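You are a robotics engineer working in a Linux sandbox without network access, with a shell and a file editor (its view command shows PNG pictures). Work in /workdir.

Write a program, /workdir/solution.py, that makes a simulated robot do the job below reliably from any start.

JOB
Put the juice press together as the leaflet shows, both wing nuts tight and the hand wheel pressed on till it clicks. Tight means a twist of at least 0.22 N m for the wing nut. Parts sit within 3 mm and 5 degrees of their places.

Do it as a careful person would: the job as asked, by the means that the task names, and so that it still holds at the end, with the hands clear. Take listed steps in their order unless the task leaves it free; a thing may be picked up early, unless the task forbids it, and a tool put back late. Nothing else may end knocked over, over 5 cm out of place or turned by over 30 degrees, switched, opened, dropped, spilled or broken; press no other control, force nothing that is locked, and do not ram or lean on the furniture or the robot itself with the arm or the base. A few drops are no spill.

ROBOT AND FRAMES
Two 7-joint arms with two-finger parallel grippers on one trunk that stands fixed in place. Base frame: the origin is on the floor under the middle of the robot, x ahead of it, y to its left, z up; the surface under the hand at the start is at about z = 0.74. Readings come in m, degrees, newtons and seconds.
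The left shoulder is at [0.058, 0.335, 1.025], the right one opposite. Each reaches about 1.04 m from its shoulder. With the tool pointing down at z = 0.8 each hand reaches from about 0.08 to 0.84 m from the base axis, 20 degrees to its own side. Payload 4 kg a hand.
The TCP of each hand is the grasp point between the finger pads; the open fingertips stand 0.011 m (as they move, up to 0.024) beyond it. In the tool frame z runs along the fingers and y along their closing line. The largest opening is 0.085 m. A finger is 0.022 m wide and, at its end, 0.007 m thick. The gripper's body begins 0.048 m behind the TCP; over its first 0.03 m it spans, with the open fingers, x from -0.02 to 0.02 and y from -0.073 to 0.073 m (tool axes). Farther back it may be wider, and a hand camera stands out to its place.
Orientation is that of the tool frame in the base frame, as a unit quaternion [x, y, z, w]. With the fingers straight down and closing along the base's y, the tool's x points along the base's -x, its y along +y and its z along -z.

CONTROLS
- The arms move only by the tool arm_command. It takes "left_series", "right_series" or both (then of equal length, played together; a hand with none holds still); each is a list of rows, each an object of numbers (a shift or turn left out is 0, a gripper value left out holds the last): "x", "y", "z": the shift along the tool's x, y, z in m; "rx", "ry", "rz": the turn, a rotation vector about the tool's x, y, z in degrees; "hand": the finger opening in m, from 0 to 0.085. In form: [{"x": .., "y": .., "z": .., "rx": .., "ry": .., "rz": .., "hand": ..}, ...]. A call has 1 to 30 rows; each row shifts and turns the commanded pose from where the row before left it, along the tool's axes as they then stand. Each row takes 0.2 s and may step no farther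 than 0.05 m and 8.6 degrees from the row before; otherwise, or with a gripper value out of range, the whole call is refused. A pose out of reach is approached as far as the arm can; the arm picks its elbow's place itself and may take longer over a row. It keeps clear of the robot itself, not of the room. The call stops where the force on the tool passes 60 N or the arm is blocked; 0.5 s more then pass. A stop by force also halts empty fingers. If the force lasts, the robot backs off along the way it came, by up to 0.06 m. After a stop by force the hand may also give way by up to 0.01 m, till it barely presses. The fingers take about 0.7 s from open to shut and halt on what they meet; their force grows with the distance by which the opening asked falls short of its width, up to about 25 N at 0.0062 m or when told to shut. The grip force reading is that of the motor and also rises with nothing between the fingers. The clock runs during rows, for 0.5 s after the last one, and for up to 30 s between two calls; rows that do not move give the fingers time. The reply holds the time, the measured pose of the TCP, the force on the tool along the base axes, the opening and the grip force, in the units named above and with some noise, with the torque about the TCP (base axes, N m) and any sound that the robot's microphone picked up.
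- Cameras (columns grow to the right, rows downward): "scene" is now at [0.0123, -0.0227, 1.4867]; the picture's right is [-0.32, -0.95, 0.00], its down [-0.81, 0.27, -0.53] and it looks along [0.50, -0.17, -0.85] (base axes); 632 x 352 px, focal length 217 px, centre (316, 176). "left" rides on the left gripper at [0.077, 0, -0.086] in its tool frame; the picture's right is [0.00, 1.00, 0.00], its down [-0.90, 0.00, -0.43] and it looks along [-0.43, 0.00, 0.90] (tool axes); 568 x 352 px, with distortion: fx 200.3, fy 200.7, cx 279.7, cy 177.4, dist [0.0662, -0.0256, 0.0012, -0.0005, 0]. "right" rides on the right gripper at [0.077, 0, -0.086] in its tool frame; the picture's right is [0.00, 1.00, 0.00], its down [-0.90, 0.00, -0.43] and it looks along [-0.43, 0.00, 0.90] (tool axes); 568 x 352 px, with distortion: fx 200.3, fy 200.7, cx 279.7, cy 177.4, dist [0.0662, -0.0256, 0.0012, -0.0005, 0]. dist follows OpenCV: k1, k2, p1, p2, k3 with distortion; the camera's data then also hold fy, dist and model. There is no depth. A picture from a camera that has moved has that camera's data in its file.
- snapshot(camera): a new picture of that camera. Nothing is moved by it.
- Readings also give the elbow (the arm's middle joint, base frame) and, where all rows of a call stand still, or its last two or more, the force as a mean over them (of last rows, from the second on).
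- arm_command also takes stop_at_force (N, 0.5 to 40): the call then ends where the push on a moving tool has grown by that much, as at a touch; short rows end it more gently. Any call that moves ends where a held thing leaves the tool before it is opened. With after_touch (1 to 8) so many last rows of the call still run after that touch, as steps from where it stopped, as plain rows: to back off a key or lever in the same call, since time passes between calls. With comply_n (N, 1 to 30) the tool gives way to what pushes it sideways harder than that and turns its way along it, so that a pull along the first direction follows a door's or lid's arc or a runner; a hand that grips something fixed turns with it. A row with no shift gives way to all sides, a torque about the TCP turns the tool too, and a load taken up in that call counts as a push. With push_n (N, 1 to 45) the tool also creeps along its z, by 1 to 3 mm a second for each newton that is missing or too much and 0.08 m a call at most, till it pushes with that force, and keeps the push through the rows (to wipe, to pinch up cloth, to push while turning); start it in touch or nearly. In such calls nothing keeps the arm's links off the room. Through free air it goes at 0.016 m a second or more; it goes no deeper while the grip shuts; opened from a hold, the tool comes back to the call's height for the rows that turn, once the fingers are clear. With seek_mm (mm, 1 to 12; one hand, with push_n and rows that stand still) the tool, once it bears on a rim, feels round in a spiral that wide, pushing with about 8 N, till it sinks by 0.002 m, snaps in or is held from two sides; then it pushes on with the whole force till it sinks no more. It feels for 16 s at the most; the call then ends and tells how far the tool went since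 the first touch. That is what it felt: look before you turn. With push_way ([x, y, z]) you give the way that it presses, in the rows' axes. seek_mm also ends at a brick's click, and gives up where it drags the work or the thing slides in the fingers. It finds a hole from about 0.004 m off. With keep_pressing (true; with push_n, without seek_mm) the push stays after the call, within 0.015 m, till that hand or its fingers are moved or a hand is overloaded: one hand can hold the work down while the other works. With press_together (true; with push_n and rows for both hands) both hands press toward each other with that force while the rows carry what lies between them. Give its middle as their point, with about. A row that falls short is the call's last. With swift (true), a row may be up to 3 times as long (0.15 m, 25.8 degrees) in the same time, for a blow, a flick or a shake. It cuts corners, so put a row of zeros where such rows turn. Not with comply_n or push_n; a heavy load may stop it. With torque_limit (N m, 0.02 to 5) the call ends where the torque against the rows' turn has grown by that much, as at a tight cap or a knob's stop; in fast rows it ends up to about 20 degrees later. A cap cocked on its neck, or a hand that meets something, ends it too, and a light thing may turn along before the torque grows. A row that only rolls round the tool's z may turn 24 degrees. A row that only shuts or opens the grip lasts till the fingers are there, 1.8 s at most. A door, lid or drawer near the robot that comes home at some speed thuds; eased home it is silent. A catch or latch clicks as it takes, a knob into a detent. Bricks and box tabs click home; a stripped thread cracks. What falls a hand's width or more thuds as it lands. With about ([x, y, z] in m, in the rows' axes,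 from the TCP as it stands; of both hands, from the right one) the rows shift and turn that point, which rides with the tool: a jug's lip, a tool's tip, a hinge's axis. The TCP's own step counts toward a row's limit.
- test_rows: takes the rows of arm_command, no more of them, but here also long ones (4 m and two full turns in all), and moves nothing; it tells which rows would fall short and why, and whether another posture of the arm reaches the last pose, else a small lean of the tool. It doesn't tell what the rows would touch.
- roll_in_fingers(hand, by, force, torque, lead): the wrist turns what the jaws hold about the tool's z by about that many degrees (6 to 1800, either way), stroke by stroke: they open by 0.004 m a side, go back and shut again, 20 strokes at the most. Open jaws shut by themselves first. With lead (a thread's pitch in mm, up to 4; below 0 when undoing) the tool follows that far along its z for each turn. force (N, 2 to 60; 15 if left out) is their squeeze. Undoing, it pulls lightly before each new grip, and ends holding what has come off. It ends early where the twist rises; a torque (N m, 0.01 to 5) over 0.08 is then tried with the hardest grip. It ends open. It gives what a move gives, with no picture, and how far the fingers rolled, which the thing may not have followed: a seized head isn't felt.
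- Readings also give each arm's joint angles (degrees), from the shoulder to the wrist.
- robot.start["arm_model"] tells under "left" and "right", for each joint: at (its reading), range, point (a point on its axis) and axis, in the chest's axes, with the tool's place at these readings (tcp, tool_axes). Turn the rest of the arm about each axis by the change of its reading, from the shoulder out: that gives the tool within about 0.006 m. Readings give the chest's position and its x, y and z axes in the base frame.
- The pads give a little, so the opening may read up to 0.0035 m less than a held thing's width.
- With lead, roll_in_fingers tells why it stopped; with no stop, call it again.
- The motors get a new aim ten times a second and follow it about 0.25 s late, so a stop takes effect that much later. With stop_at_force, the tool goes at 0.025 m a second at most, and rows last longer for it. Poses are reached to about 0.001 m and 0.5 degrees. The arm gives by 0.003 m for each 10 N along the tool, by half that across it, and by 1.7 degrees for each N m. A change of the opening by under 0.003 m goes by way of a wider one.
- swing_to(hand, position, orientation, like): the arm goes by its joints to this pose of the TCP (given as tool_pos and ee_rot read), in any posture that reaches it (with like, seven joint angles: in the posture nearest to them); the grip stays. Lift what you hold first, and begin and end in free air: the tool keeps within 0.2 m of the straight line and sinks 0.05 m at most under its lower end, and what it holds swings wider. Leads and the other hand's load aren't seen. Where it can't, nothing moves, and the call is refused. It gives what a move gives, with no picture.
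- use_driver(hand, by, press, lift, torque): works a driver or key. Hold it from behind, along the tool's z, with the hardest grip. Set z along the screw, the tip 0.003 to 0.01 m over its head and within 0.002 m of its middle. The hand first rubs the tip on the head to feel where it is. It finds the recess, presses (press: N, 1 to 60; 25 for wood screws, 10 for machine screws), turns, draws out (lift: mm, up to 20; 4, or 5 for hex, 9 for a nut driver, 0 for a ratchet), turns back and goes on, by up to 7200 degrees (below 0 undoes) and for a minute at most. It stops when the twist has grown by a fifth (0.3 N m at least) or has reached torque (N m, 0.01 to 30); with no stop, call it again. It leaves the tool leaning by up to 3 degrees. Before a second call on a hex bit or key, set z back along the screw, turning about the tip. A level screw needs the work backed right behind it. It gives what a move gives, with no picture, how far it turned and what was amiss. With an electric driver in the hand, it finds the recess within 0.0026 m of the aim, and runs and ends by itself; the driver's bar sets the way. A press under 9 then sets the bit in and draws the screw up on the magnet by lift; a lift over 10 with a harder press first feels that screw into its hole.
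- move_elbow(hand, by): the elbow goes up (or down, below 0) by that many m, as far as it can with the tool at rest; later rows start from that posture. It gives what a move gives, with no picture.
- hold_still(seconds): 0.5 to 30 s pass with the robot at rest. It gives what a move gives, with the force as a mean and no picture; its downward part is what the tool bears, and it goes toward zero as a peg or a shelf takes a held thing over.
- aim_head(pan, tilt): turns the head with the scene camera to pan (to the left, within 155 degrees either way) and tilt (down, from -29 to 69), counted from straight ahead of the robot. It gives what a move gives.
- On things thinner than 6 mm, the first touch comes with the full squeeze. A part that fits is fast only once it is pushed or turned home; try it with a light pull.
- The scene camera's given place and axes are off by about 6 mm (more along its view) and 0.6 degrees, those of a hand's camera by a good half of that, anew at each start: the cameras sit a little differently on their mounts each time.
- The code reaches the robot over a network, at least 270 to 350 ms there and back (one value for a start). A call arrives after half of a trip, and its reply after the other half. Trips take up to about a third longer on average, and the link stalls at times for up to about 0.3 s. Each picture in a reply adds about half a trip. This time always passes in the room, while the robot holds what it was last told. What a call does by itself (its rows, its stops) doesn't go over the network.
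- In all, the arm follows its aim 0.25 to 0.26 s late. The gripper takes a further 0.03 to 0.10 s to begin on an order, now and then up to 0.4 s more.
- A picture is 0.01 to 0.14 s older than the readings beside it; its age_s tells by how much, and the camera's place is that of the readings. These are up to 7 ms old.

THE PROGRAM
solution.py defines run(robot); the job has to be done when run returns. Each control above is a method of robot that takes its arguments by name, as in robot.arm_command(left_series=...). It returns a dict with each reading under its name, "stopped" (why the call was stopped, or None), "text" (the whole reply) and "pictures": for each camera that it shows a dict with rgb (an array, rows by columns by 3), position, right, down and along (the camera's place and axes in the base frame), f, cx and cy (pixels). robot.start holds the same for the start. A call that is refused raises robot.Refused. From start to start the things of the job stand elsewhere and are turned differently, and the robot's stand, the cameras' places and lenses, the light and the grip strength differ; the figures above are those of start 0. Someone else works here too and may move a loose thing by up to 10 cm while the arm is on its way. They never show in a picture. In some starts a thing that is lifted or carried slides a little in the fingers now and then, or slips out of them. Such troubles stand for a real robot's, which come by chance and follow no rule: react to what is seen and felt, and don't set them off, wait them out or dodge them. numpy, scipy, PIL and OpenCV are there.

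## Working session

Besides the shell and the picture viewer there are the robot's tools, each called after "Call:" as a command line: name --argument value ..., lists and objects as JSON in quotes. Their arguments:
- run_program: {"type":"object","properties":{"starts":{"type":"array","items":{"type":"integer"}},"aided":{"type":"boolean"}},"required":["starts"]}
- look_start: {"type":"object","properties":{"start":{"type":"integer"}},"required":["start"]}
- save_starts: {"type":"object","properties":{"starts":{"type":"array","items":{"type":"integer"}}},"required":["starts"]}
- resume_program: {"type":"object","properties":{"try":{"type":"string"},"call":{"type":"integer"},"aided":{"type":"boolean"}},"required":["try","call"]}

Start 0 reads:
time: 0.0
left_tool_pos: [0.4223, 0.1823, 1.1087]
left_ee_rot: [0.0, 1.0, -0.001, 0.001]
left_wrist_force: [0.4, 0.9, 0.7]
left_wrist_torque: [0.0, -0.01, 0.0]
left_gripper_width: 0.0854
left_finger_force: 0.0
left_joint angles: [-22.2, 20.4, -63.9, 81.7, 18.2, 89.0, 139.4]
left_elbow: [0.1886, 0.3919, 1.4238]
right_tool_pos: [0.3365, -0.1682, 1.1759]
right_ee_rot: [0.0, 1.0, 0.0, 0.0]
right_wrist_force: [-0.2, 0.0, 0.6]
right_wrist_torque: [-0.01, -0.01, -0.04]
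right_gripper_width: 0.0851
right_finger_force: 0.1
right_joint angles: [20.6, 1.5, -9.8, 81.2, 0.2, 97.3, 149.6]
right_elbow: [0.0697, -0.3341, 1.4439]
chest position: [0.0001, -0.0002, 1.0246]
chest axes: [[1.0, 0.0, 0.0], [0.0, 1.0, 0.0], [0.0, 0.0, 1.0]]
head pan, tilt: [-18.4, 58.1]
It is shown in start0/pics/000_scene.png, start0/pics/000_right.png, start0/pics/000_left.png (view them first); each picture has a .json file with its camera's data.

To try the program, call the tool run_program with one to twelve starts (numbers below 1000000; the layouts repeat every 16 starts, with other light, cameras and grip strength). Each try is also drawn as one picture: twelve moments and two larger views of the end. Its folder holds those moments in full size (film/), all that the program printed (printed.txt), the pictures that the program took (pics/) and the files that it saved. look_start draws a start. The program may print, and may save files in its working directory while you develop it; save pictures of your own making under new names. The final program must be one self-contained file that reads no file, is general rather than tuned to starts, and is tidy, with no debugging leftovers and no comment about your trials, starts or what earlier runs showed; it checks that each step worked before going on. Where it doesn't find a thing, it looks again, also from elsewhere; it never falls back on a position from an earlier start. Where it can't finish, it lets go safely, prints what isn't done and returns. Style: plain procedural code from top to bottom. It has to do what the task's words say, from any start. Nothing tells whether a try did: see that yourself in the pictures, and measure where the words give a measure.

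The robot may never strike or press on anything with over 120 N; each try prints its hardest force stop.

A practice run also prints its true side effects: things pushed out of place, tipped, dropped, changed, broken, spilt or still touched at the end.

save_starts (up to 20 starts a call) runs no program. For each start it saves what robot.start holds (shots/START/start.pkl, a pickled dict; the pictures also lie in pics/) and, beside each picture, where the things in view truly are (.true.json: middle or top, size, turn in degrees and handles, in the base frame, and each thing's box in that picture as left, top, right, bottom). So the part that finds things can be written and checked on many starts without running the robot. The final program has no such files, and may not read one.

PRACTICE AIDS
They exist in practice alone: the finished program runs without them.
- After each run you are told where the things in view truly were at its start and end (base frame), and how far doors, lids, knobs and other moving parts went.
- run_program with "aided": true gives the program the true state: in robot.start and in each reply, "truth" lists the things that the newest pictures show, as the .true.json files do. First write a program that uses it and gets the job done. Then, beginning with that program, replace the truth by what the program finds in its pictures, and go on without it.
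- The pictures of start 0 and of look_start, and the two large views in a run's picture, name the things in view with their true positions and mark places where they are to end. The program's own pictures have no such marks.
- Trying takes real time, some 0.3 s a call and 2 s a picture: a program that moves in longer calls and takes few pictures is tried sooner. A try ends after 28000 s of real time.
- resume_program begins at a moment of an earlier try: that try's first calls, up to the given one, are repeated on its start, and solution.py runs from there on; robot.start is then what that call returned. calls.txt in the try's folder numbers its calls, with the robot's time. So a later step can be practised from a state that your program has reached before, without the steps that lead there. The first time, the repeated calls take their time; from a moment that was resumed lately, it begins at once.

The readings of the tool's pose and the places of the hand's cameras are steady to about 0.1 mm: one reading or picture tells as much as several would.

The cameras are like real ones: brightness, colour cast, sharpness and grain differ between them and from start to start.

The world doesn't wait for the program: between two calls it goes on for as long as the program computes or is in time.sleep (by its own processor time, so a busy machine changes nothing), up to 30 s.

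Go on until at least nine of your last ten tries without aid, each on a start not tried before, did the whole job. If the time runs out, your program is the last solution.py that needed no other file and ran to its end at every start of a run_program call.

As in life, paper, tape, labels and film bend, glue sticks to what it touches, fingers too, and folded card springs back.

```bash
cd /workdir; ls -laR . | head -50; cat start0/pics/*.json; nproc; free -g
```

```text
.:
total 16
drwxr-xr-x  4 agent agent 4096 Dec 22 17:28 .
drwxr-xr-x 22 root  root  4096 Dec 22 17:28 ..
drwxr-xr-x  2 agent agent 4096 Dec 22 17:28 pics
drwxr-xr-x  3 agent agent 4096 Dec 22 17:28 start0

./pics:
total 8
drwxr-xr-x 2 agent agent 4096 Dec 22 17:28 .
drwxr-xr-x 4 agent agent 4096 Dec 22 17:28 ..

./start0:
total 12
drwxr-xr-x 3 agent agent 4096 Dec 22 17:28 .
drwxr-xr-x 4 agent agent 4096 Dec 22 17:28 ..
drwxr-xr-x 2 agent agent 4096 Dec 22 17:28 pics

./start0/pics:
total 936
drwxr-xr-x 2 agent agent   4096 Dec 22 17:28 .
drwxr-xr-x 3 agent agent   4096 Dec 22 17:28 ..
-rw-r--r-- 1 agent agent    271 Jan  1  1970 000_left.json
-rw-r--r-- 1 agent agent 281916 Jan  1  1970 000_left.png
-rw-r--r-- 1 agent agent    274 Jan  1  1970 000_right.json
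-rw-r--r-- 1 agent agent 284565 Jan  1  1970 000_right.png
-rw-r--r-- 1 agent agent    198 Jan  1  1970 000_scene.json
-rw-r--r-- 1 agent agent 365737 Jan  1  1970 000_scene.png
{"position": [0.3456, 0.1816, 1.1943], "right": [-0.0, 1.0, -0.0024], "down": [0.9025, 0.001, 0.4307], "along": [0.4307, -0.002, -0.9025], "f": 200.3, "cx": 279.7, "cy": 177.4, "fy": 200.7, "dist": [0.0662, -0.0256, 0.0012, -0.0005, 0], "model": "radial", "age_s": 0.047}{"position": [0.2607, -0.1682, 1.2613], "right": [0.0005, 1.0, -0.0009], "down": [0.903, -0.0001, 0.4296], "along": [0.4296, -0.001, -0.903], "f": 200.3, "cx": 279.7, "cy": 177.4, "fy": 200.7, "dist": [0.0662, -0.0256, 0.0012, -0.0005, 0], "model": "radial", "age_s": 0.033}{"position": [0.0123, -0.0227, 1.4867], "right": [-0.3158, -0.9488, 0.0], "down": [-0.8051, 0.268, -0.5292], "along": [0.5021, -0.1671, -0.8485], "f": 217.4, "cx": 316.0, "cy": 176.0, "age_s": 0.05}2
               total        used        free      shared  buff/cache   available
Mem:               3           0           3           0           0           3
Swap:              0           0           0
```

View /workdir/start0/pics/000_scene.png

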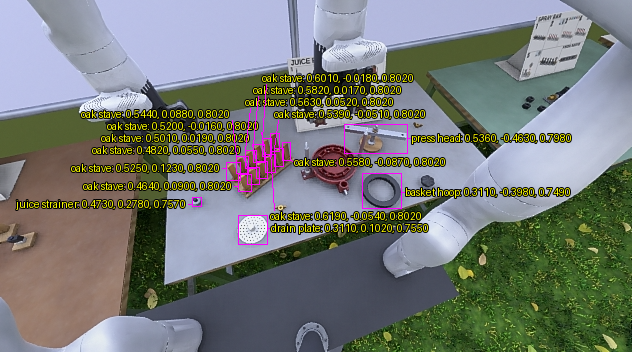

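View /workdir/start0/pics/000_right.png

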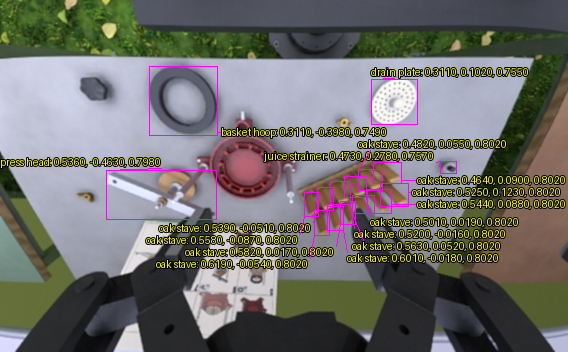

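View /workdir/start0/pics/000_left.png

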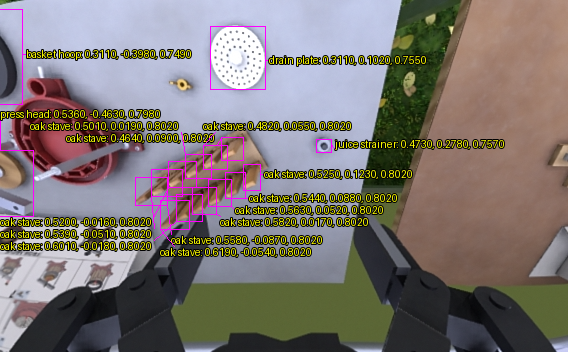

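Call:
save_starts --starts '[0,1,2,3,4,5,6,7,8,9,10,11,12,13,14,15]'

```text
shots/0: start.pkl, pics/000_scene.true.json, pics/000_right.true.json, pics/000_left.true.json
shots/1: start.pkl, pics/000_scene.true.json, pics/000_right.true.json, pics/000_left.true.json
shots/2: start.pkl, pics/000_scene.true.json, pics/000_right.true.json, pics/000_left.true.json
shots/3: start.pkl, pics/000_scene.true.json, pics/000_right.true.json, pics/000_left.true.json
shots/4: start.pkl, pics/000_scene.true.json, pics/000_right.true.json, pics/000_left.true.json
shots/5: start.pkl, pics/000_scene.true.json, pics/000_right.true.json, pics/000_left.true.json
shots/6: start.pkl, pics/000_scene.true.json, pics/000_right.true.json, pics/000_left.true.json
shots/7: start.pkl, pics/000_scene.true.json, pics/000_right.true.json, pics/000_left.true.json
shots/8: start.pkl, pics/000_scene.true.json, pics/000_right.true.json, pics/000_left.true.json
shots/9: start.pkl, pics/000_scene.true.json, pics/000_right.true.json, pics/000_left.true.json
shots/10: start.pkl, pics/000_scene.true.json, pics/000_right.true.json, pics/000_left.true.json
shots/11: start.pkl, pics/000_scene.true.json, pics/000_right.true.json, pics/000_left.true.json
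shots/12: start.pkl, pics/000_scene.true.json, pics/000_right.true.json, pics/000_left.true.json
shots/13: start.pkl, pics/000_scene.true.json, pics/000_right.true.json, pics/000_left.true.json
shots/14: start.pkl, pics/000_scene.true.json, pics/000_right.true.json, pics/000_left.true.json
shots/15: start.pkl, pics/000_scene.true.json, pics/000_right.true.json, pics/000_left.true.json
```

```bash
cd /workdir; ls shots/0 shots/0/pics; cat shots/0/pics/000_scene.true.json; echo; python3 -c "
import pickle
d=pickle.load(open('shots/0/start.pkl','rb'))
for k,v in d.items():
    if k=='pictures':
        for c,p in v.items(): print(c,{a:(b if a!='rgb' else b.shape) for a,b in p.items()})
    else: print(k,v)
"; python3 -V; pip list 2>/dev/null
```

```text
shots/0:
pics
start.pkl

shots/0/pics:
000_left.json
000_left.png
000_left.true.json
000_right.json
000_right.png
000_right.true.json
000_scene.json
000_scene.png
000_scene.true.json
{"time_s": 0.0, "things": [{"name": "drain plate", "centre": [0.311, 0.102, 0.755], "size": [0.101, 0.101, 0.03], "yaw": 132.0, "tilt": 0, "foot_top_z": [0.74, 0.77], "box": [238, 215, 267, 244]}, {"name": "juice strainer", "centre": [0.473, 0.278, 0.757], "size": [0.03, 0.03, 0.034], "yaw": 44.0, "tilt": 0, "foot_top_z": [0.74, 0.774], "box": [192, 197, 201, 206]}, {"name": "oak stave", "centre": [0.464, 0.09, 0.802], "size": [0.024, 0.01, 0.1], "yaw": -62.0, "tilt": 0, "foot_top_z": [0.752, 0.852], "box": [238, 174, 251, 191]}, {"name": "oak stave", "centre": [0.482, 0.055, 0.802], "size": [0.024, 0.01, 0.1], "yaw": -62.0, "tilt": 0, "foot_top_z": [0.752, 0.852], "box": [247, 167, 259, 184]}, {"name": "oak stave", "centre": [0.501, 0.019, 0.802], "size": [0.024, 0.01, 0.1], "yaw": -62.0, "tilt": 0, "foot_top_z": [0.752, 0.852], "box": [256,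 161, 267, 178]}, {"name": "oak stave", "centre": [0.52, -0.016, 0.802], "size": [0.024, 0.01, 0.1], "yaw": -62.0, "tilt": 0, "foot_top_z": [0.752, 0.852], "box": [265, 154, 275, 172]}, {"name": "oak stave", "centre": [0.539, -0.051, 0.802], "size": [0.024, 0.01, 0.1], "yaw": -62.0, "tilt": 0, "foot_top_z": [0.752, 0.852], "box": [274, 148, 283, 166]}, {"name": "oak stave", "centre": [0.558, -0.087, 0.802], "size": [0.024, 0.01, 0.1], "yaw": -62.0, "tilt": 0, "foot_top_z": [0.752, 0.852], "box": [282, 142, 290, 160]}, {"name": "oak stave", "centre": [0.525, 0.123, 0.802], "size": [0.024, 0.01, 0.1], "yaw": -62.0, "tilt": 0, "foot_top_z": [0.752, 0.852], "box": [226, 162, 240, 180]}, {"name": "oak stave", "centre": [0.544, 0.088, 0.802], "size": [0.024, 0.01, 0.1], "yaw": -62.0, "tilt": 0, "foot_top_z": [0.752, 0.852], "box": [236, 156, 248, 173]}, {"name": "oak stave", "centre": [0.563, 0.052, 0.802], "size": [0.024, 0.01, 0.1], "yaw": -62.0, "tilt": 0, "foot_top_z": [0.752, 0.852], "box": [245, 150, 256, 168]}, {"name": "oak stave", "centre": [0.582, 0.017, 0.802], "size": [0.024, 0.01, 0.1], "yaw": -62.0, "tilt": 0, "foot_top_z": [0.752, 0.852], "box": [253, 144, 264, 162]}, {"name": "oak stave", "centre": [0.601, -0.018, 0.802], "size": [0.024, 0.01, 0.1], "yaw": -62.0, "tilt": 0, "foot_top_z": [0.752, 0.852], "box": [262, 138, 271, 156]}, {"name": "oak stave", "centre": [0.619, -0.054, 0.802], "size": [0.024, 0.01, 0.1], "yaw": -62.0, "tilt": 0, "foot_top_z": [0.752, 0.852], "box": [270, 133, 279, 151]}, {"name": "basket hoop", "centre": [0.311, -0.398, 0.749], "size": [0.146, 0.146, 0.018], "yaw": 9.0, "tilt": 0, "foot_top_z": [0.74, 0.758], "box": [362, 173, 401, 208]}, {"name": "press head", "centre": [0.536, -0.463, 0.798], "size": [0.256, 0.099, 0.116], "yaw": 61.0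, "tilt": 0, "foot_top_z": [0.74, 0.856], "box": [344, 124, 407, 153]}]}
stopped None
text time: 0.0
left_tool_pos: [0.4223, 0.1823, 1.1087]
left_ee_rot: [0.0, 1.0, -0.001, 0.001]
left_wrist_force: [0.4, 0.9, 0.7]
left_wrist_torque: [0.0, -0.01, 0.0]
left_gripper_width: 0.0854
left_finger_force: 0.0
left_joint angles: [-22.2, 20.4, -63.9, 81.7, 18.2, 89.0, 139.4]
left_elbow: [0.1886, 0.3919, 1.4238]
right_tool_pos: [0.3365, -0.1682, 1.1759]
right_ee_rot: [0.0, 1.0, 0.0, 0.0]
right_wrist_force: [-0.2, 0.0, 0.6]
right_wrist_torque: [-0.01, -0.01, -0.04]
right_gripper_width: 0.0851
right_finger_force: 0.1
right_joint angles: [20.6, 1.5, -9.8, 81.2, 0.2, 97.3, 149.6]
right_elbow: [0.0697, -0.3341, 1.4439]
chest position: [0.0001, -0.0002, 1.0246]
chest axes: [[1.0, 0.0, 0.0], [0.0, 1.0, 0.0], [0.0, 0.0, 1.0]]
head pan, tilt: [-18.4, 58.1]
time 0.0
left_tool_pos [0.4223, 0.1823, 1.1087]
left_ee_rot [0.0, 1.0, -0.001, 0.001]
left_wrist_force [0.4, 0.9, 0.7]
left_wrist_torque [0.0, -0.01, 0.0]
left_gripper_width 0.0854
left_finger_force 0.0
left_joint angles [-22.2, 20.4, -63.9, 81.7, 18.2, 89.0, 139.4]
left_elbow [0.1886, 0.3919, 1.4238]
right_tool_pos [0.3365, -0.1682, 1.1759]
right_ee_rot [0.0, 1.0, 0.0, 0.0]
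right_wrist_force [-0.2, 0.0, 0.6]
right_wrist_torque [-0.01, -0.01, -0.04]
right_gripper_width 0.0851
right_finger_force 0.1
right_joint angles [20.6, 1.5, -9.8, 81.2, 0.2, 97.3, 149.6]
right_elbow [0.0697, -0.3341, 1.4439]
chest position [0.0001, -0.0002, 1.0246]
chest axes [[1.0, 0.0, 0.0], [0.0, 1.0, 0.0], [0.0, 0.0, 1.0]]
head pan, tilt [-18.4, 58.1]
scene {'position': array([ 0.0123, -0.0227,  1.4867]), 'right': array([-0.3158, -0.9488,  0.    ]), 'down': array([-0.8051,  0.268 , -0.5292]), 'along': array([ 0.5021, -0.1671, -0.8485]), 'f': 217.4, 'cx': 316.0, 'cy': 176.0, 'age_s': 0.05, 'rgb': (352, 632, 3)}
right {'position': array([ 0.2607, -0.1682,  1.2613]), 'right': array([ 5.e-04,  1.e+00, -9.e-04]), 'down': array([ 9.030e-01, -1.000e-04,  4.296e-01]), 'along': array([ 0.4296, -0.001 , -0.903 ]), 'f': 200.3, 'cx': 279.7, 'cy': 177.4, 'fy': 200.7, 'dist': array([ 0.0662, -0.0256,  0.0012, -0.0005,  0.    ]), 'model': 'radial', 'age_s': 0.033, 'rgb': (352, 568, 3)}
left {'position': array([0.3456, 0.1816, 1.1943]), 'right': array([-0.    ,  1.    , -0.0024]), 'down': array([0.9025, 0.001 , 0.4307]), 'along': array([ 0.4307, -0.002 , -0.9025]), 'f': 200.3, 'cx': 279.7, 'cy': 177.4, 'fy': 200.7, 'dist': array([ 0.0662, -0.0256,  0.0012, -0.0005,  0.    ]), 'model': 'radial', 'age_s': 0.047, 'rgb': (352, 568, 3)}
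arm_model {'left': {'at': [-22.23, 20.37, -63.94, 81.7, 18.21, 88.99, 139.45], 'range': [[-175.0, 175.0], [-126.0, 126.0], [-175.0, 175.0], [2.0, 145.0], [-175.0, 175.0], [-117.0, 117.0], [-175.0, 175.0]], 'point': [[0.06, 0.33, -0.1284], [0.058, 0.335, 0.0], [0.1233, 0.3686, 0.1972], [0.1872, 0.3917, 0.3965], [0.3417, 0.2516, 0.3951], [0.4221, 0.1827, 0.3934], [0.4222, 0.1823, 0.226]], 'axis': [[0.0, 0.0, -1.0], [-0.3784, 0.9257, 0.0], [0.3221, 0.1317, 0.9375], [0.6134, 0.7253, -0.3126], [0.7601, -0.6497, -0.016], [0.6497, 0.7602, -0.0001], [0.0012, -0.0012, -1.0]], 'slides': [False, False, False, False, False, False, False], 'tcp': [0.4223, 0.1822, 0.0839], 'tool_axes': [[-1.0, -0.0005, -0.0012], [-0.0005, 1.0, -0.0012], [0.0012, -0.0012, -1.0]]}, 'right': {'at': [20.62, 1.46, -9.79, 81.24, 0.25, 97.32, 149.62], 'range': [[-175.0, 175.0], [-126.0, 126.0], [-175.0, 175.0], [2.0, 145.0], [-175.0, 175.0], [-117.0, 117.0], [-175.0, 175.0]], 'point': [[0.06, -0.33, -0.1284], [0.0619, -0.335, 0.0], [0.0691, -0.3391, 0.2103], [0.0709, -0.3317, 0.4207], [0.246, -0.2217, 0.4473], [0.3366, -0.1684, 0.4608], [0.3365, -0.1682, 0.2933]], 'axis': [[0.0, 0.0, 1.0], [-0.3522, 0.9359, 0.0], [-0.0238, -0.0089, -0.9997], [-0.5062, 0.8624, 0.0043], [-0.8556, -0.5016, -0.1275], [-0.5057, 0.8627, 0.0], [0.0, -0.0001, 1.0]], 'slides': [False, False, False, False, False, False, False], 'tcp': [0.3365, -0.1682, 0.1513], 'tool_axes': [[-1.0, 0.0, 0.0], [0.0, 1.0, 0.0001], [0.0, 0.0001, -1.0]]}}
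Python 3.13.15
```

```bash
cd /workdir; python3 -c "
import numpy,scipy,cv2,PIL;print(numpy.__version__,scipy.__version__,cv2.__version__,PIL.__version__)
import cv2,numpy as np
for n,rng in enumerate([range(0,8),range(8,16)]):
    ims=[cv2.imread(f'shots/{i}/pics/000_scene.png') for i in rng]
    print([i.shape for i in ims])
    ims=[cv2.resize(i,(632,352)) for i in ims]
    cv2.imwrite(f'pics/m{n}.png',np.vstack([np.hstack(ims[i:i+2]) for i in range(0,8,2)]))
"; python3 -c "import matplotlib" ; python3 -c "import numba"; python3 -c "import mujoco"; python3 -c "import torch"; which gcc g++ cc
```

```text
2.3.5 1.16.1 4.12.0 12.3.0
[(352, 632, 3), (352, 632, 3), (352, 632, 3), (352, 632, 3), (352, 632, 3), (352, 632, 3), (352, 632, 3), (352, 632, 3)]
[(352, 632, 3), (352, 632, 3), (352, 632, 3), (352, 632, 3), (352, 632, 3), (352, 632, 3), (352, 632, 3), (352, 632, 3)]Traceback (most recent call last):
  File "<string>", line 1, in <module>
    import matplotlib
ModuleNotFoundError: No module named 'matplotlib'
Traceback (most recent call last):
  File "<string>", line 1, in <module>
    import numba
ModuleNotFoundError: No module named 'numba'
Traceback (most recent call last):
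  File "<string>", line 1, in <module>
    import torch
ModuleNotFoundError: No module named 'torch'
which: no gcc in (/usr/local/sbin:/usr/local/bin:/usr/sbin:/usr/bin:/sbin:/bin)
which: no g++ in (/usr/local/sbin:/usr/local/bin:/usr/sbin:/usr/bin:/sbin:/bin)
which: no cc in (/usr/local/sbin:/usr/local/bin:/usr/sbin:/usr/bin:/sbin:/bin)
```

View /workdir/pics/m0.png

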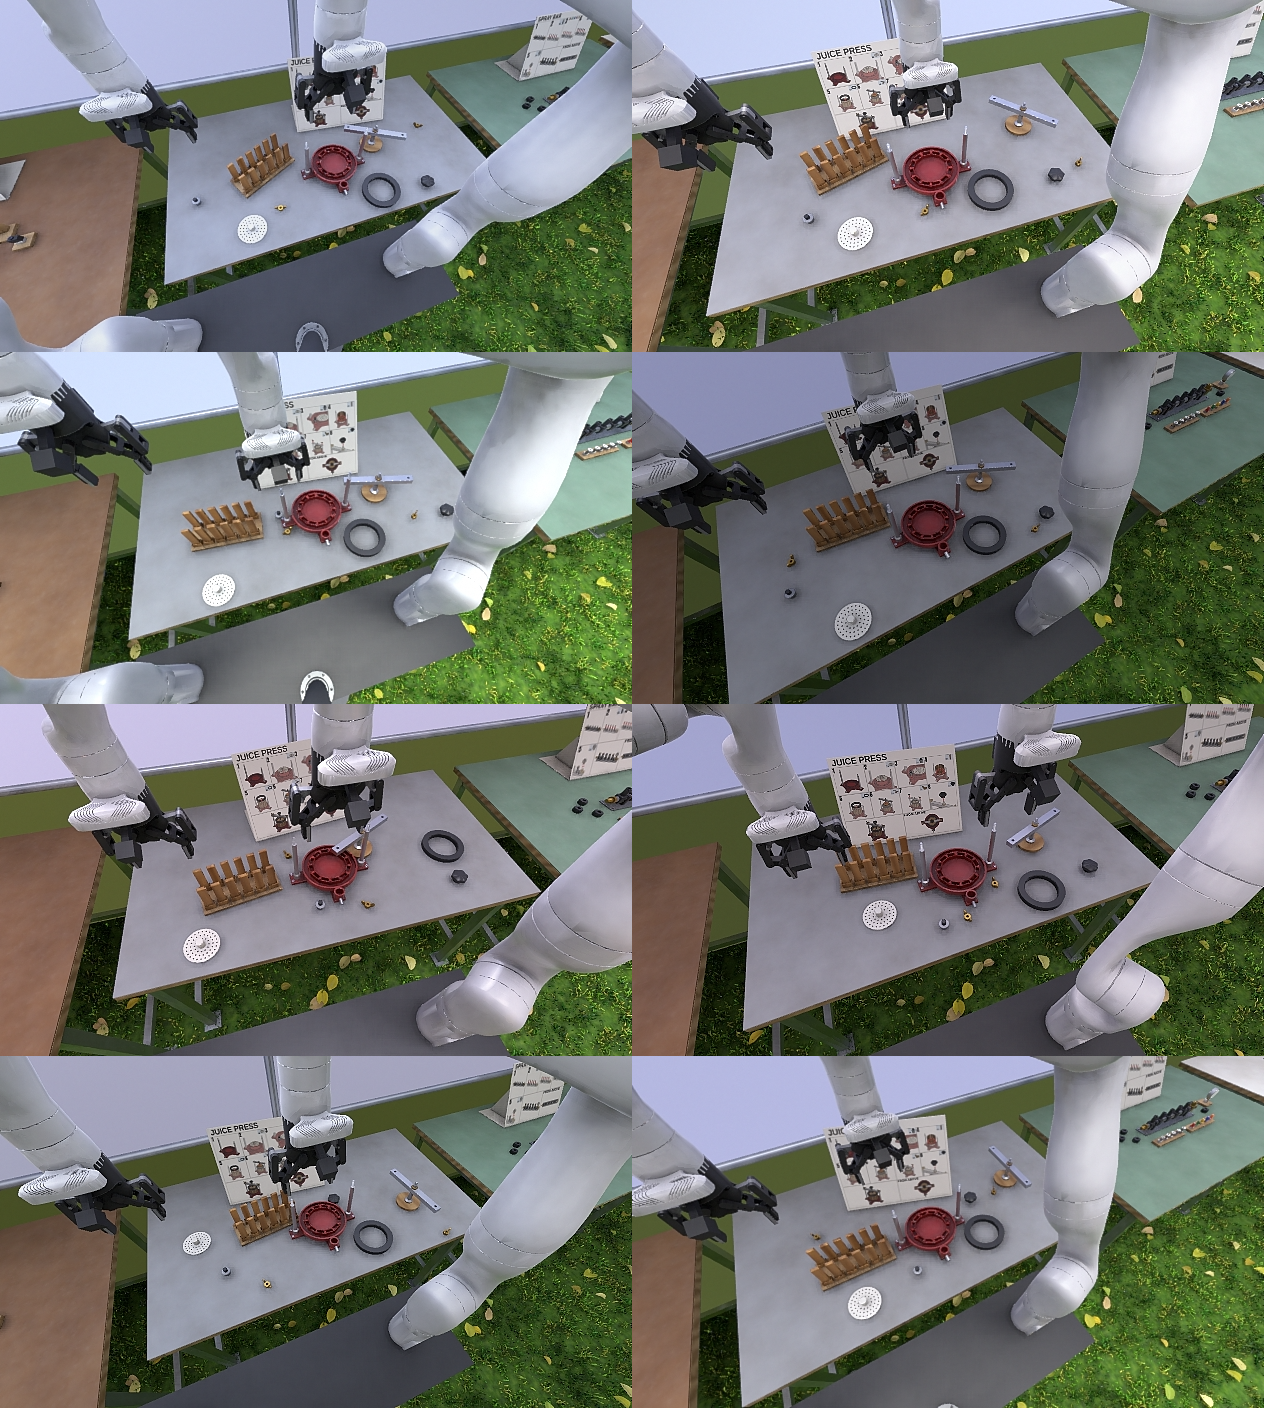

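View /workdir/pics/m1.png

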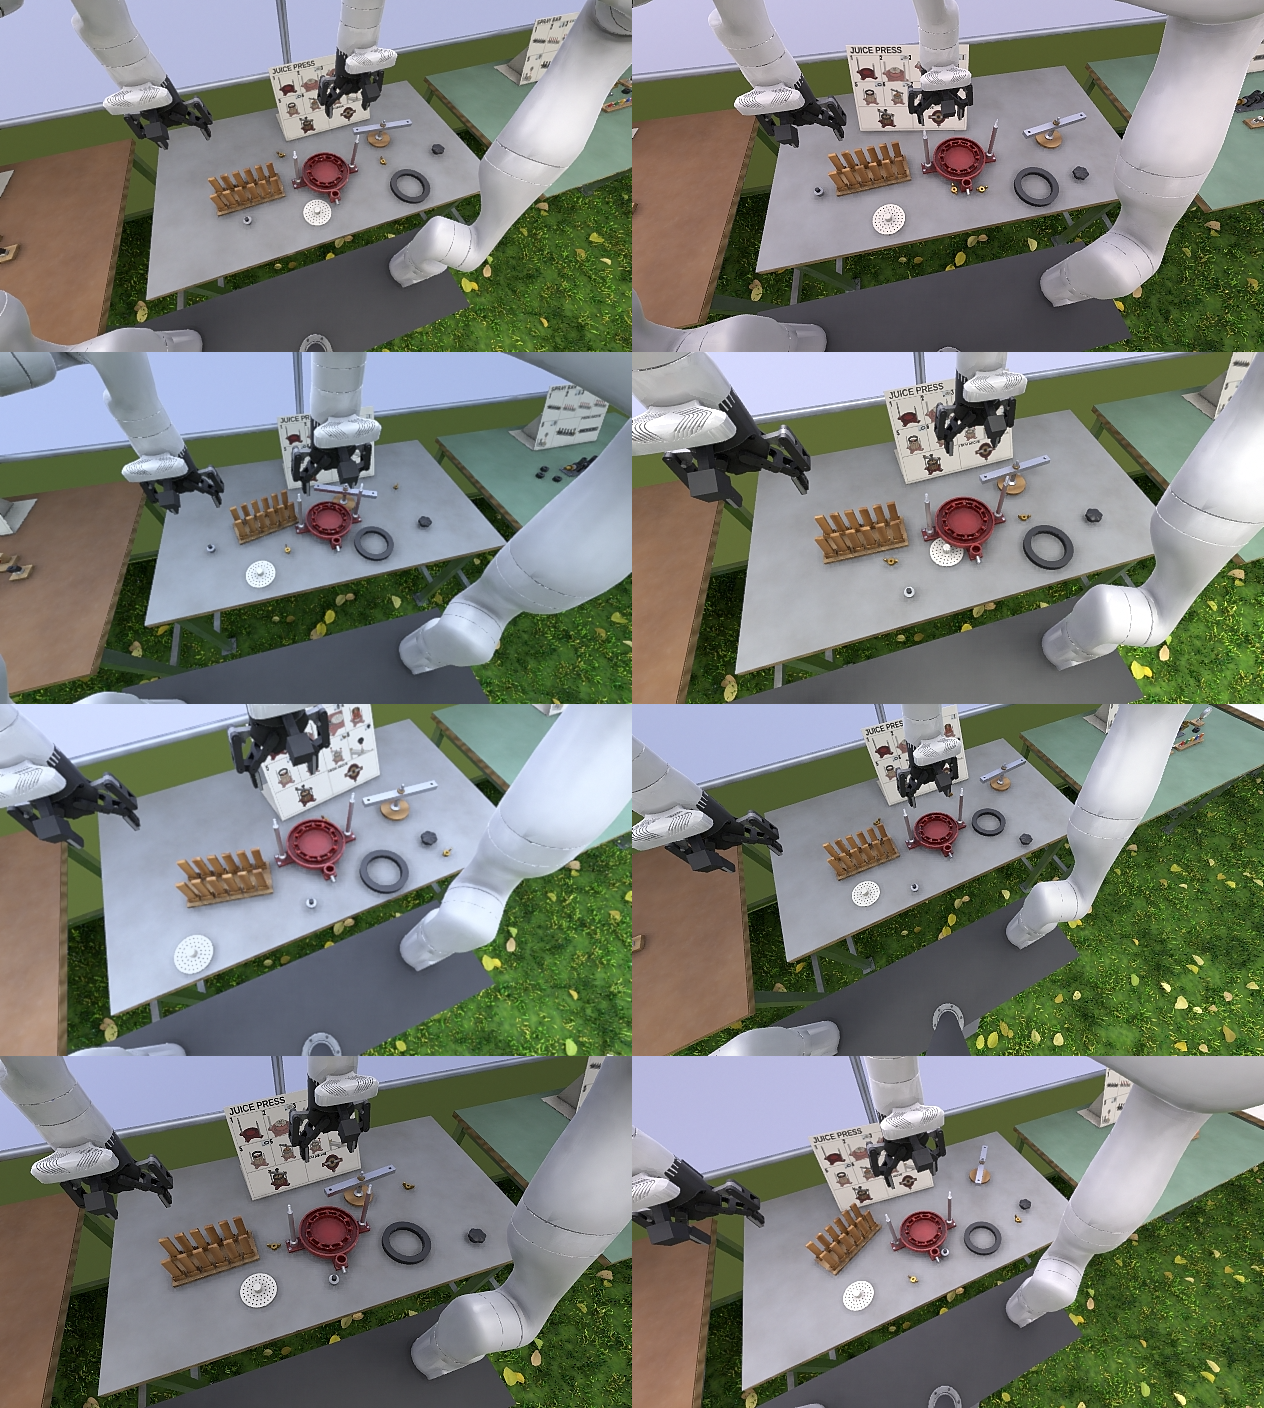

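```bash
cd /workdir; python3 -c "
import json,pickle
for i in range(16):
    seen={}
    for c in ['scene','left','right']:
        for t in json.load(open(f'shots/{i}/pics/000_{c}.true.json'))['things']:
            seen[(t['name'],tuple(t['centre']))]=t
    d=pickle.load(open(f'shots/{i}/start.pkl','rb'))
    print(i,d['left_tool_pos'],d['right_tool_pos'],d['chest position'],d['head pan, tilt'],[ (c,p['f']) for c,p in d['pictures'].items()], d['pictures']['scene']['position'])
    st=[t for k,t in seen.items() if k[0]=='oak stave']
    import numpy as np
    print('   staves',len(st),np.mean([t['centre'] for t in st],0).round(3),set(t['yaw'] for t in st))
    for k,t in seen.items():
        if k[0]!='oak stave': print('   ',t['name'],t['centre'],t['size'],t['yaw'],{a:b for a,b in t.items() if a not in ['name','centre','size','yaw','tilt','foot_top_z','box']})
"
```

```text
0 [0.4223, 0.1823, 1.1087] [0.3365, -0.1682, 1.1759] [0.0001, -0.0002, 1.0246] [-18.4, 58.1] [('scene', 217.4), ('right', 200.3), ('left', 200.3)] [ 0.0123 -0.0227  1.4867]
   staves 12 [0.542 0.018 0.802] {-62.0}
    drain plate [0.311, 0.102, 0.755] [0.101, 0.101, 0.03] 132.0 {}
    juice strainer [0.473, 0.278, 0.757] [0.03, 0.03, 0.034] 44.0 {}
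    basket hoop [0.311, -0.398, 0.749] [0.146, 0.146, 0.018] 9.0 {}
    press head [0.536, -0.463, 0.798] [0.256, 0.099, 0.116] 61.0 {}
1 [0.3887, 0.2456, 1.1295] [0.4485, -0.1003, 1.0707] [-0.0, -0.0001, 1.0248] [-16.3, 56.4] [('scene', 270.1), ('right', 200.3), ('left', 200.3)] [ 0.015  -0.0207  1.4888]
   staves 12 [0.635 0.154 0.802] {-72.0}
    drain plate [0.382, 0.157, 0.755] [0.101, 0.101, 0.03] 49.0 {}
    juice strainer [0.463, 0.284, 0.757] [0.03, 0.03, 0.034] 99.0 {}
    basket hoop [0.406, -0.276, 0.749] [0.146, 0.146, 0.018] -8.0 {}
    press head [0.642, -0.483, 0.798] [0.256, 0.099, 0.116] -138.0 {}
2 [0.396, 0.2343, 1.1694] [0.3739, -0.0417, 1.0808] [-0.0, -0.0002, 1.0248] [-16.9, 60.3] [('scene', 229.4), ('right', 200.3), ('left', 200.3)] [ 0.0103 -0.0202  1.484 ]
   staves 12 [0.495 0.171 0.802] {-95.0}
    drain plate [0.288, 0.223, 0.755] [0.101, 0.101, 0.03] 94.0 {}
    juice strainer [0.504, -0.023, 0.757] [0.03, 0.03, 0.034] -111.0 {}
    basket hoop [0.324, -0.293, 0.749] [0.146, 0.146, 0.018] -95.0 {}
    press head [0.501, -0.41, 0.798] [0.256, 0.099, 0.116] -105.0 {}
3 [0.4252, 0.175, 1.1193] [0.4411, -0.13, 1.1095] [-0.0, -0.0, 1.0248] [-28.7, 56.9] [('scene', 257.6), ('right', 200.3), ('left', 200.3)] [ 0.0083 -0.0353  1.4882]
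   staves 12 [0.603 0.025 0.802] {-95.0}
    drain plate [0.29, 0.117, 0.755] [0.101, 0.101, 0.03] -132.0 {}
    juice strainer [0.451, 0.253, 0.757] [0.03, 0.03, 0.034] -177.0 {}
    basket hoop [0.35, -0.36, 0.749] [0.146, 0.146, 0.018] -87.0 {}
    press head [0.565, -0.476, 0.798] [0.256, 0.099, 0.116] 66.0 {}
4 [0.4255, 0.1736, 1.0953] [0.3511, -0.1355, 1.1604] [0.0, -0.0001, 1.0247] [-14.6, 53.6] [('scene', 277.0), ('right', 200.3), ('left', 200.3)] [ 0.0184 -0.0194  1.4925]
   staves 12 [0.574 0.089 0.802] {-82.0}
    drain plate [0.407, 0.215, 0.755] [0.101, 0.101, 0.03] 27.0 {}
    juice strainer [0.444, -0.144, 0.757] [0.03, 0.03, 0.034] 153.0 {}
    basket hoop [0.578, -0.643, 0.749] [0.146, 0.146, 0.018] 116.0 {}
    press head [0.647, -0.342, 0.798] [0.256, 0.099, 0.116] -63.0 {}
5 [0.4513, 0.0876, 1.0731] [0.3737, -0.2683, 1.1538] [0.0001, -0.0, 1.0246] [-20.9, 51.7] [('scene', 289.1), ('right', 200.3), ('left', 200.3)] [ 0.0178 -0.0283  1.4951]
   staves 12 [ 0.678 -0.016  0.802] {-96.0}
    drain plate [0.514, 0.016, 0.755] [0.101, 0.101, 0.03] -146.0 {}
    juice strainer [0.408, -0.151, 0.757] [0.03, 0.03, 0.034] 47.0 {}
    basket hoop [0.418, -0.484, 0.749] [0.146, 0.146, 0.018] 102.0 {}
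    press head [0.62, -0.561, 0.798] [0.256, 0.099, 0.116] -70.0 {}
6 [0.4142, 0.1996, 1.1222] [0.3464, -0.1467, 1.1587] [0.0, -0.0001, 1.0248] [-22.5, 55.1] [('scene', 234.4), ('right', 200.3), ('left', 200.3)] [ 0.0136 -0.0289  1.4904]
   staves 12 [ 0.61  -0.058  0.802] {-83.0}
    drain plate [0.62, 0.213, 0.755] [0.101, 0.101, 0.03] -165.0 {}
    juice strainer [0.453, 0.129, 0.757] [0.03, 0.03, 0.034] -174.0 {}
    basket hoop [0.389, -0.413, 0.749] [0.146, 0.146, 0.018] -162.0 {}
    press head [0.491, -0.642, 0.798] [0.256, 0.099, 0.116] 8.0 {}
7 [0.4219, 0.1829, 1.1072] [0.45, -0.0941, 1.1007] [-0.0, -0.0001, 1.0247] [-27.9, 56.0] [('scene', 239.3), ('right', 200.3), ('left', 200.3)] [ 0.0097 -0.0348  1.4894]
   staves 12 [0.481 0.068 0.802] {-90.0}
    drain plate [0.329, 0.086, 0.755] [0.101, 0.101, 0.03] 97.0 {}
    juice strainer [0.346, -0.101, 0.757] [0.03, 0.03, 0.034] 177.0 {}
    basket hoop [0.375, -0.382, 0.749] [0.146, 0.146, 0.018] -43.0 {}
    press head [0.565, -0.613, 0.798] [0.256, 0.099, 0.116] 1.0 {}
8 [0.4339, 0.1519, 1.1158] [0.3993, -0.2286, 1.1307] [0.0001, -0.0001, 1.0245] [-17.6, 56.9] [('scene', 222.3), ('right', 200.3), ('left', 200.3)] [ 0.0139 -0.0222  1.4882]
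   staves 12 [0.481 0.091 0.802] {-89.0}
    drain plate [0.328, -0.13, 0.755] [0.101, 0.101, 0.03] 36.0 {}
    juice strainer [0.369, 0.114, 0.757] [0.03, 0.03, 0.034] 19.0 {}
    basket hoop [0.321, -0.505, 0.749] [0.146, 0.146, 0.018] 81.0 {}
    press head [0.582, -0.501, 0.798] [0.256, 0.099, 0.116] 84.0 {}
9 [0.4191, 0.1892, 1.0739] [0.4514, -0.0862, 1.0479] [0.0002, 0.0001, 1.0249] [-11.0, 58.4] [('scene', 247.4), ('right', 200.3), ('left', 200.3)] [ 0.0143 -0.0137  1.4864]
   staves 12 [0.53  0.147 0.802] {-87.0}
    drain plate [0.352, 0.107, 0.755] [0.101, 0.101, 0.03] 139.0 {}
    juice strainer [0.491, 0.323, 0.757] [0.03, 0.03, 0.034] 164.0 {}
    basket hoop [0.367, -0.394, 0.749] [0.146, 0.146, 0.018] -94.0 {}
    press head [0.561, -0.526, 0.798] [0.256, 0.099, 0.116] -80.0 {}
10 [0.4318, 0.1585, 1.0935] [0.3525, -0.1318, 1.164] [-0.0002, 0.0001, 1.0249] [-13.4, 52.8] [('scene', 231.3), ('right', 200.3), ('left', 200.3)] [ 0.0198 -0.018   1.4935]
   staves 12 [0.63  0.034 0.802] {-77.0}
    drain plate [0.41, 0.078, 0.755] [0.101, 0.101, 0.03] 168.0 {}
    juice strainer [0.547, 0.245, 0.757] [0.03, 0.03, 0.034] -12.0 {}
    basket hoop [0.438, -0.352, 0.749] [0.146, 0.146, 0.018] -4.0 {}
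    press head [0.662, -0.302, 0.798] [0.256, 0.099, 0.116] 66.0 {}
11 [0.3424, 0.1561, 1.1679] [0.4191, -0.1898, 1.1143] [0.0001, 0.0, 1.0248] [-16.6, 57.1] [('scene', 276.5), ('right', 200.3), ('left', 200.3)] [ 0.014  -0.0209  1.4879]
   staves 12 [0.506 0.097 0.802] {-92.0}
    drain plate [0.398, -0.132, 0.755] [0.101, 0.101, 0.03] -29.0 {}
    juice strainer [0.297, 0.002, 0.757] [0.03, 0.03, 0.034] -63.0 {}
    basket hoop [0.326, -0.43, 0.749] [0.146, 0.146, 0.018] 104.0 {}
    press head [0.593, -0.425, 0.798] [0.256, 0.099, 0.116] 97.0 {}
12 [0.4146, 0.1987, 1.1058] [0.3586, -0.1137, 1.1615] [0.0001, 0.0001, 1.0249] [-23.2, 61.9] [('scene', 270.6), ('right', 200.3), ('left', 200.3)] [ 0.0058 -0.0265  1.482 ]
   staves 12 [0.453 0.079 0.802] {-102.0}
    drain plate [0.287, 0.222, 0.755] [0.101, 0.101, 0.03] -117.0 {}
    juice strainer [0.292, -0.121, 0.757] [0.03, 0.03, 0.034] 13.0 {}
    basket hoop [0.305, -0.366, 0.749] [0.146, 0.146, 0.018] -126.0 {}
    press head [0.508, -0.525, 0.798] [0.256, 0.099, 0.116] -95.0 {}
13 [0.406, 0.2155, 1.1066] [0.4196, -0.1883, 1.0915] [0.0, 0.0001, 1.0248] [-27.1, 62.9] [('scene', 219.3), ('right', 200.3), ('left', 200.3)] [ 0.0027 -0.03    1.4808]
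   staves 12 [0.59  0.045 0.802] {-90.0}
    drain plate [0.436, 0.092, 0.755] [0.101, 0.101, 0.03] -106.0 {}
    juice strainer [0.371, -0.078, 0.757] [0.03, 0.03, 0.034] -150.0 {}
    basket hoop [0.525, -0.491, 0.749] [0.146, 0.146, 0.018] 148.0 {}
    press head [0.713, -0.675, 0.798] [0.256, 0.099, 0.116] 97.0 {}
14 [0.4223, 0.1816, 1.0921] [0.423, -0.1801, 1.1246] [-0.0001, -0.0001, 1.025] [-17.0, 55.9] [('scene', 281.7), ('right', 200.3), ('left', 200.3)] [ 0.0152 -0.0217  1.4894]
   staves 12 [0.503 0.141 0.802] {-87.0}
    drain plate [0.359, 0.036, 0.755] [0.101, 0.101, 0.03] -79.0 {}
    juice strainer [0.318, -0.172, 0.757] [0.03, 0.03, 0.034] -175.0 {}
    basket hoop [0.371, -0.429, 0.749] [0.146, 0.146, 0.018] 123.0 {}
    press head [0.597, -0.364, 0.798] [0.256, 0.099, 0.116] -83.0 {}
15 [0.3969, 0.2322, 1.1385] [0.3555, -0.1234, 1.1651] [0.0001, -0.0002, 1.0248] [-26.4, 57.6] [('scene', 220.0), ('right', 200.3), ('left', 200.3)] [ 0.0089 -0.0322  1.4873]
   staves 12 [0.56  0.115 0.802] {-58.0}
    drain plate [0.34, 0.135, 0.755] [0.101, 0.101, 0.03] -122.0 {}
    juice strainer [0.353, -0.197, 0.757] [0.03, 0.03, 0.034] -64.0 {}
    basket hoop [0.351, -0.36, 0.749] [0.146, 0.146, 0.018] 161.0 {}
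    press head [0.656, -0.527, 0.798] [0.256, 0.099, 0.116] 142.0 {}
```

Call:
look_start --start 5

```text
time: 0.0
left_tool_pos: [0.4513, 0.0876, 1.0731]
left_ee_rot: [0.0, 1.0, 0.0, 0.0]
left_wrist_force: [-0.1, -1.0, 0.2]
left_wrist_torque: [0.0, 0.02, -0.02]
left_gripper_width: 0.085
left_finger_force: 0.0
left_joint angles: [17.1, 22.3, -22.5, 75.4, 8.4, 83.9, 141.0]
left_elbow: [0.2126, 0.2878, 1.4164]
right_tool_pos: [0.3737, -0.2683, 1.1538]
right_ee_rot: [0.0, 1.0, 0.0, 0.0]
right_wrist_force: [-0.3, 0.4, 0.4]
right_wrist_torque: [0.0, 0.02, -0.02]
right_gripper_width: 0.0851
right_finger_force: 0.1
right_joint angles: [118.7, -27.3, 70.9, 87.6, 26.2, 100.8, 135.2]
right_elbow: [0.159, -0.4893, 1.4013]
chest position: [0.0001, -0.0, 1.0246]
chest axes: [[1.0, 0.0004, 0.0], [-0.0004, 1.0, 0.0], [0.0, 0.0, 1.0]]
head pan, tilt: [-20.9, 51.7]
pictures: runs/002_start5/pics/000_scene.png, runs/002_start5/pics/000_right.png, runs/002_start5/pics/000_left.png
```

View /workdir/runs/002_start5/pics/000_scene.png

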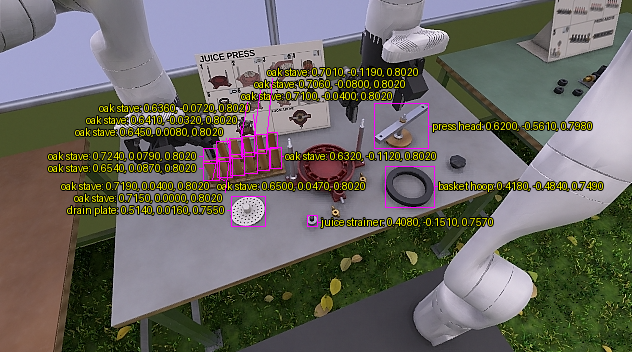

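```bash
cd /workdir; mkdir -p dev; cat > dev/util.py <<'EOF'
import numpy as np, cv2, json, pickle
def load(png):
    p=json.load(open(png[:-4]+'.json'))
    for k in ('position','right','down','along'): p[k]=np.array(p[k],float)
    p['rgb']=cv2.imread(png)[:,:,::-1].copy()
    return p
def KD(p):
    return np.array([[p['f'],0,p['cx']],[0,p.get('fy',p['f']),p['cy']],[0,0,1.]]), np.array(p.get('dist',[0,0,0,0,0]),float)
def ray(p,uv):
    K,D=KD(p)
    n=cv2.undistortPoints(np.array(uv,float).reshape(-1,1,2),K,D).reshape(-1,2)
    return n[:,:1]*p['right']+n[:,1:]*p['down']+p['along']
def onplane(p,uv,z):
    d=ray(p,uv); t=(z-p['position'][2])/d[:,2]
    return p['position']+d*t[:,None]
def proj(p,P):
    K,D=KD(p)
    P=np.array(P,float).reshape(-1,3)-p['position']
    c=np.c_[P@p['right'],P@p['down'],P@p['along']]
    x=c[:,0]/c[:,2];y=c[:,1]/c[:,2];r2=x*x+y*y
    k=1+D[0]*r2+D[1]*r2*r2+D[4]*r2**3
    xd=x*k+2*D[2]*x*y+D[3]*(r2+2*x*x); yd=y*k+D[2]*(r2+2*y*y)+2*D[3]*x*y
    return np.c_[K[0,0]*xd+K[0,2],K[1,1]*yd+K[1,2]]
def tri(ps,uvs):
    A=np.zeros((3,3));b=np.zeros(3)
    for p,uv in zip(ps,uvs):
        d=ray(p,[uv])[0];d/=np.linalg.norm(d);M=np.eye(3)-np.outer(d,d);A+=M;b+=M@p['position']
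    return np.linalg.solve(A,b)
EOF
python3 -c "
import sys;sys.path.insert(0,'dev')
from util import *
np.set_printoptions(precision=3,suppress=True)
p=load('shots/5/pics/000_scene.png')
print(onplane(p,[(210,140),(331,130),(335,208),(363,180),(457,162),(335,213),(323,170)],0.745))
print(onplane(p,[(326,165)],0.78))
cv2.imwrite('pics/a.png',cv2.resize(p['rgb'][20:260,160:500,::-1],None,fx=4,fy=4,interpolation=cv2.INTER_CUBIC))
"
```

```text
[[ 0.867  0.063  0.745]
 [ 0.758 -0.372  0.745]
 [ 0.435 -0.249  0.745]
 [ 0.501 -0.377  0.745]
 [ 0.456 -0.714  0.745]
 [ 0.419 -0.243  0.745]
 [ 0.587 -0.271  0.745]]
[[ 0.576 -0.276  0.78 ]]
```

View /workdir/pics/a.png

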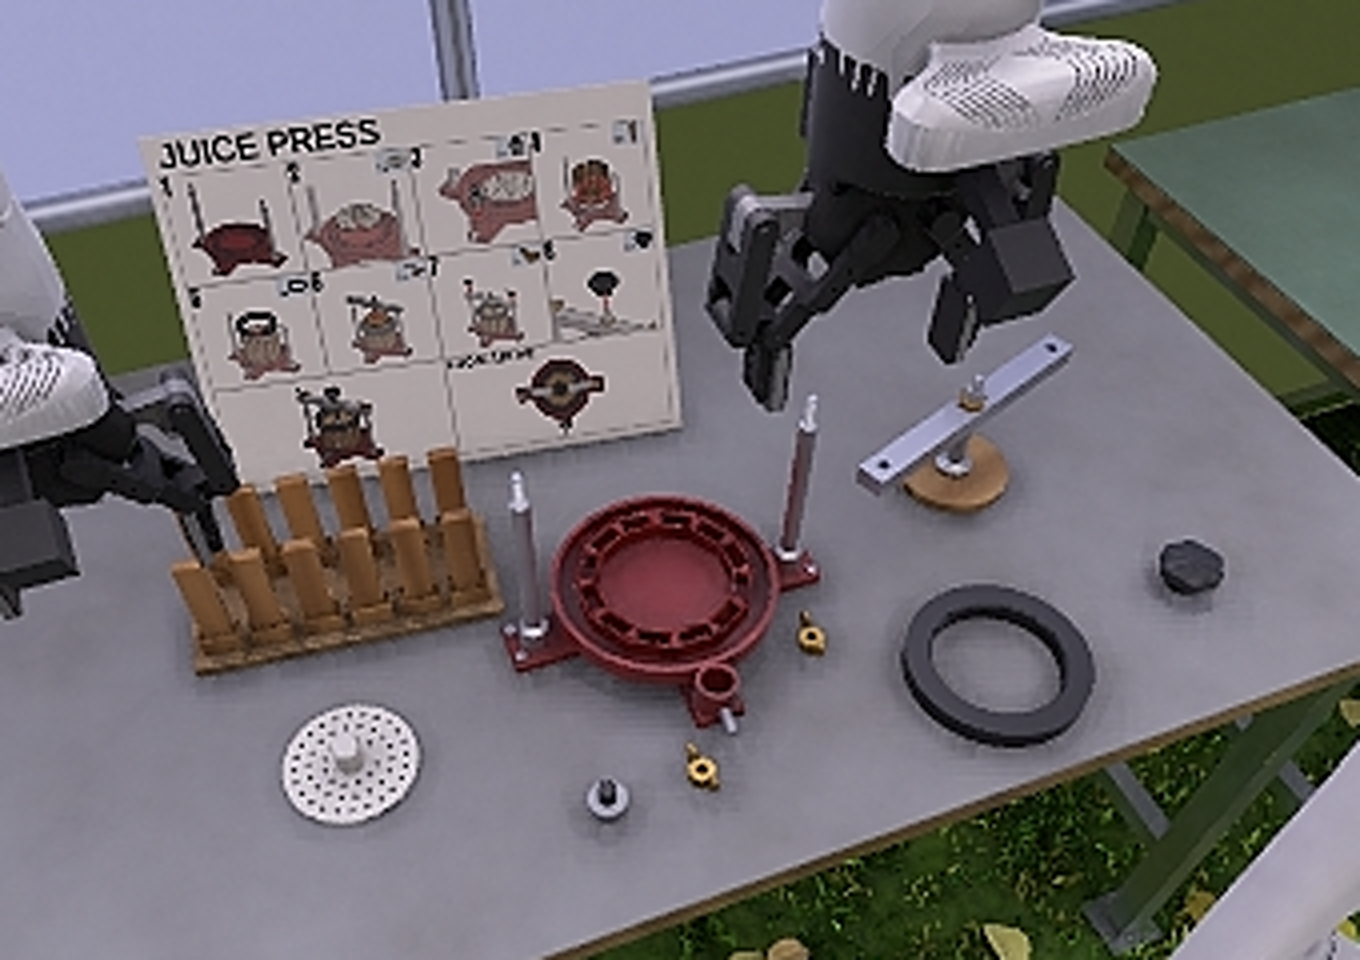

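```bash
cd /workdir; cat > dev/xlib.py <<'EOF'
import numpy as np, cv2, pickle
from scipy.spatial.transform import Rotation as Rot
S={}
def note(r):
    S['r']=r
    return r
def pose(h):
    r=S['r']; return np.array(r[h+'_tool_pos'],float), Rot.from_quat(r[h+'_ee_rot'])
def down(yaw,tilt=0):
    return Rot.from_euler('z',yaw,degrees=True)*Rot.from_euler('y',180-tilt,degrees=True)
def rows_to(p0,R0,p1,R1,step=0.04,ang=8.0):
    rv=(R0.inv()*R1).as_rotvec(degrees=True)
    n=max(1,int(np.ceil(max(np.linalg.norm(p1-p0)/step,np.linalg.norm(rv)/ang))))
    rows=[];R=R0
    for i in range(n):
        d=R.inv().apply((p1-p0)/n)
        rows.append(dict(x=d[0],y=d[1],z=d[2],rx=rv[0]/n,ry=rv[1]/n,rz=rv[2]/n))
        R=R*Rot.from_rotvec(rv/n,degrees=True)
    return [{k:float(v) for k,v in r.items()} for r in rows]
def goto(robot,h,p,R=None,hand=None,step=0.04,**kw):
    p0,R0=pose(h)
    rows=rows_to(p0,R0,np.array(p,float),R0 if R is None else R,step)
    if hand is not None: rows[0]['hand']=hand
    for i in range(0,len(rows),30):
        r=note(robot.arm_command(**{h+'_series':rows[i:i+30]},**kw))
        if r['stopped']: print('STOP',r['stopped']);break
    return r
CAM=np.array([0.077,0,-0.086])
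def camgo(robot,h,target,dist,yaw,elev):
    # camera looks at target from dist; heading yaw; elev = degrees below the level
    R=down(yaw,90-elev-25.5)
    al=R.apply([-0.43,0,0.903])
    p=np.array(target)-al*dist-R.apply(CAM)
    return p,R
EOF
cat dev/xlib.py > solution.py; cat >> solution.py <<'EOF'
def run(robot):
    note(robot.start)
    r=goto(robot,'left',[0.40,0.35,1.1]); print(r['text']); print(r.keys(), r['pictures'].keys())
    r=robot.snapshot(camera='left'); print(r['text']); print(r.keys())
    goto(robot,'right',[0.45,-0.2,1.1])
    for dy,z in ((0,0.92),(0.12,0.98),(-0.12,0.98),(0.12,0.86),(-0.12,0.86)):
        t=np.array([0.86+dy*0.25+(z-0.92)*0.3,-0.17+dy,z])
        p,R=camgo(robot,'right',t,0.30 if dy==0 else 0.2,-14,30)
        print(p)
        p[2]=max(p[2],1.02)
        r=goto(robot,'right',p,R); print(r['text'])
        robot.snapshot(camera='right')
EOF
```

```text
(no output)
```

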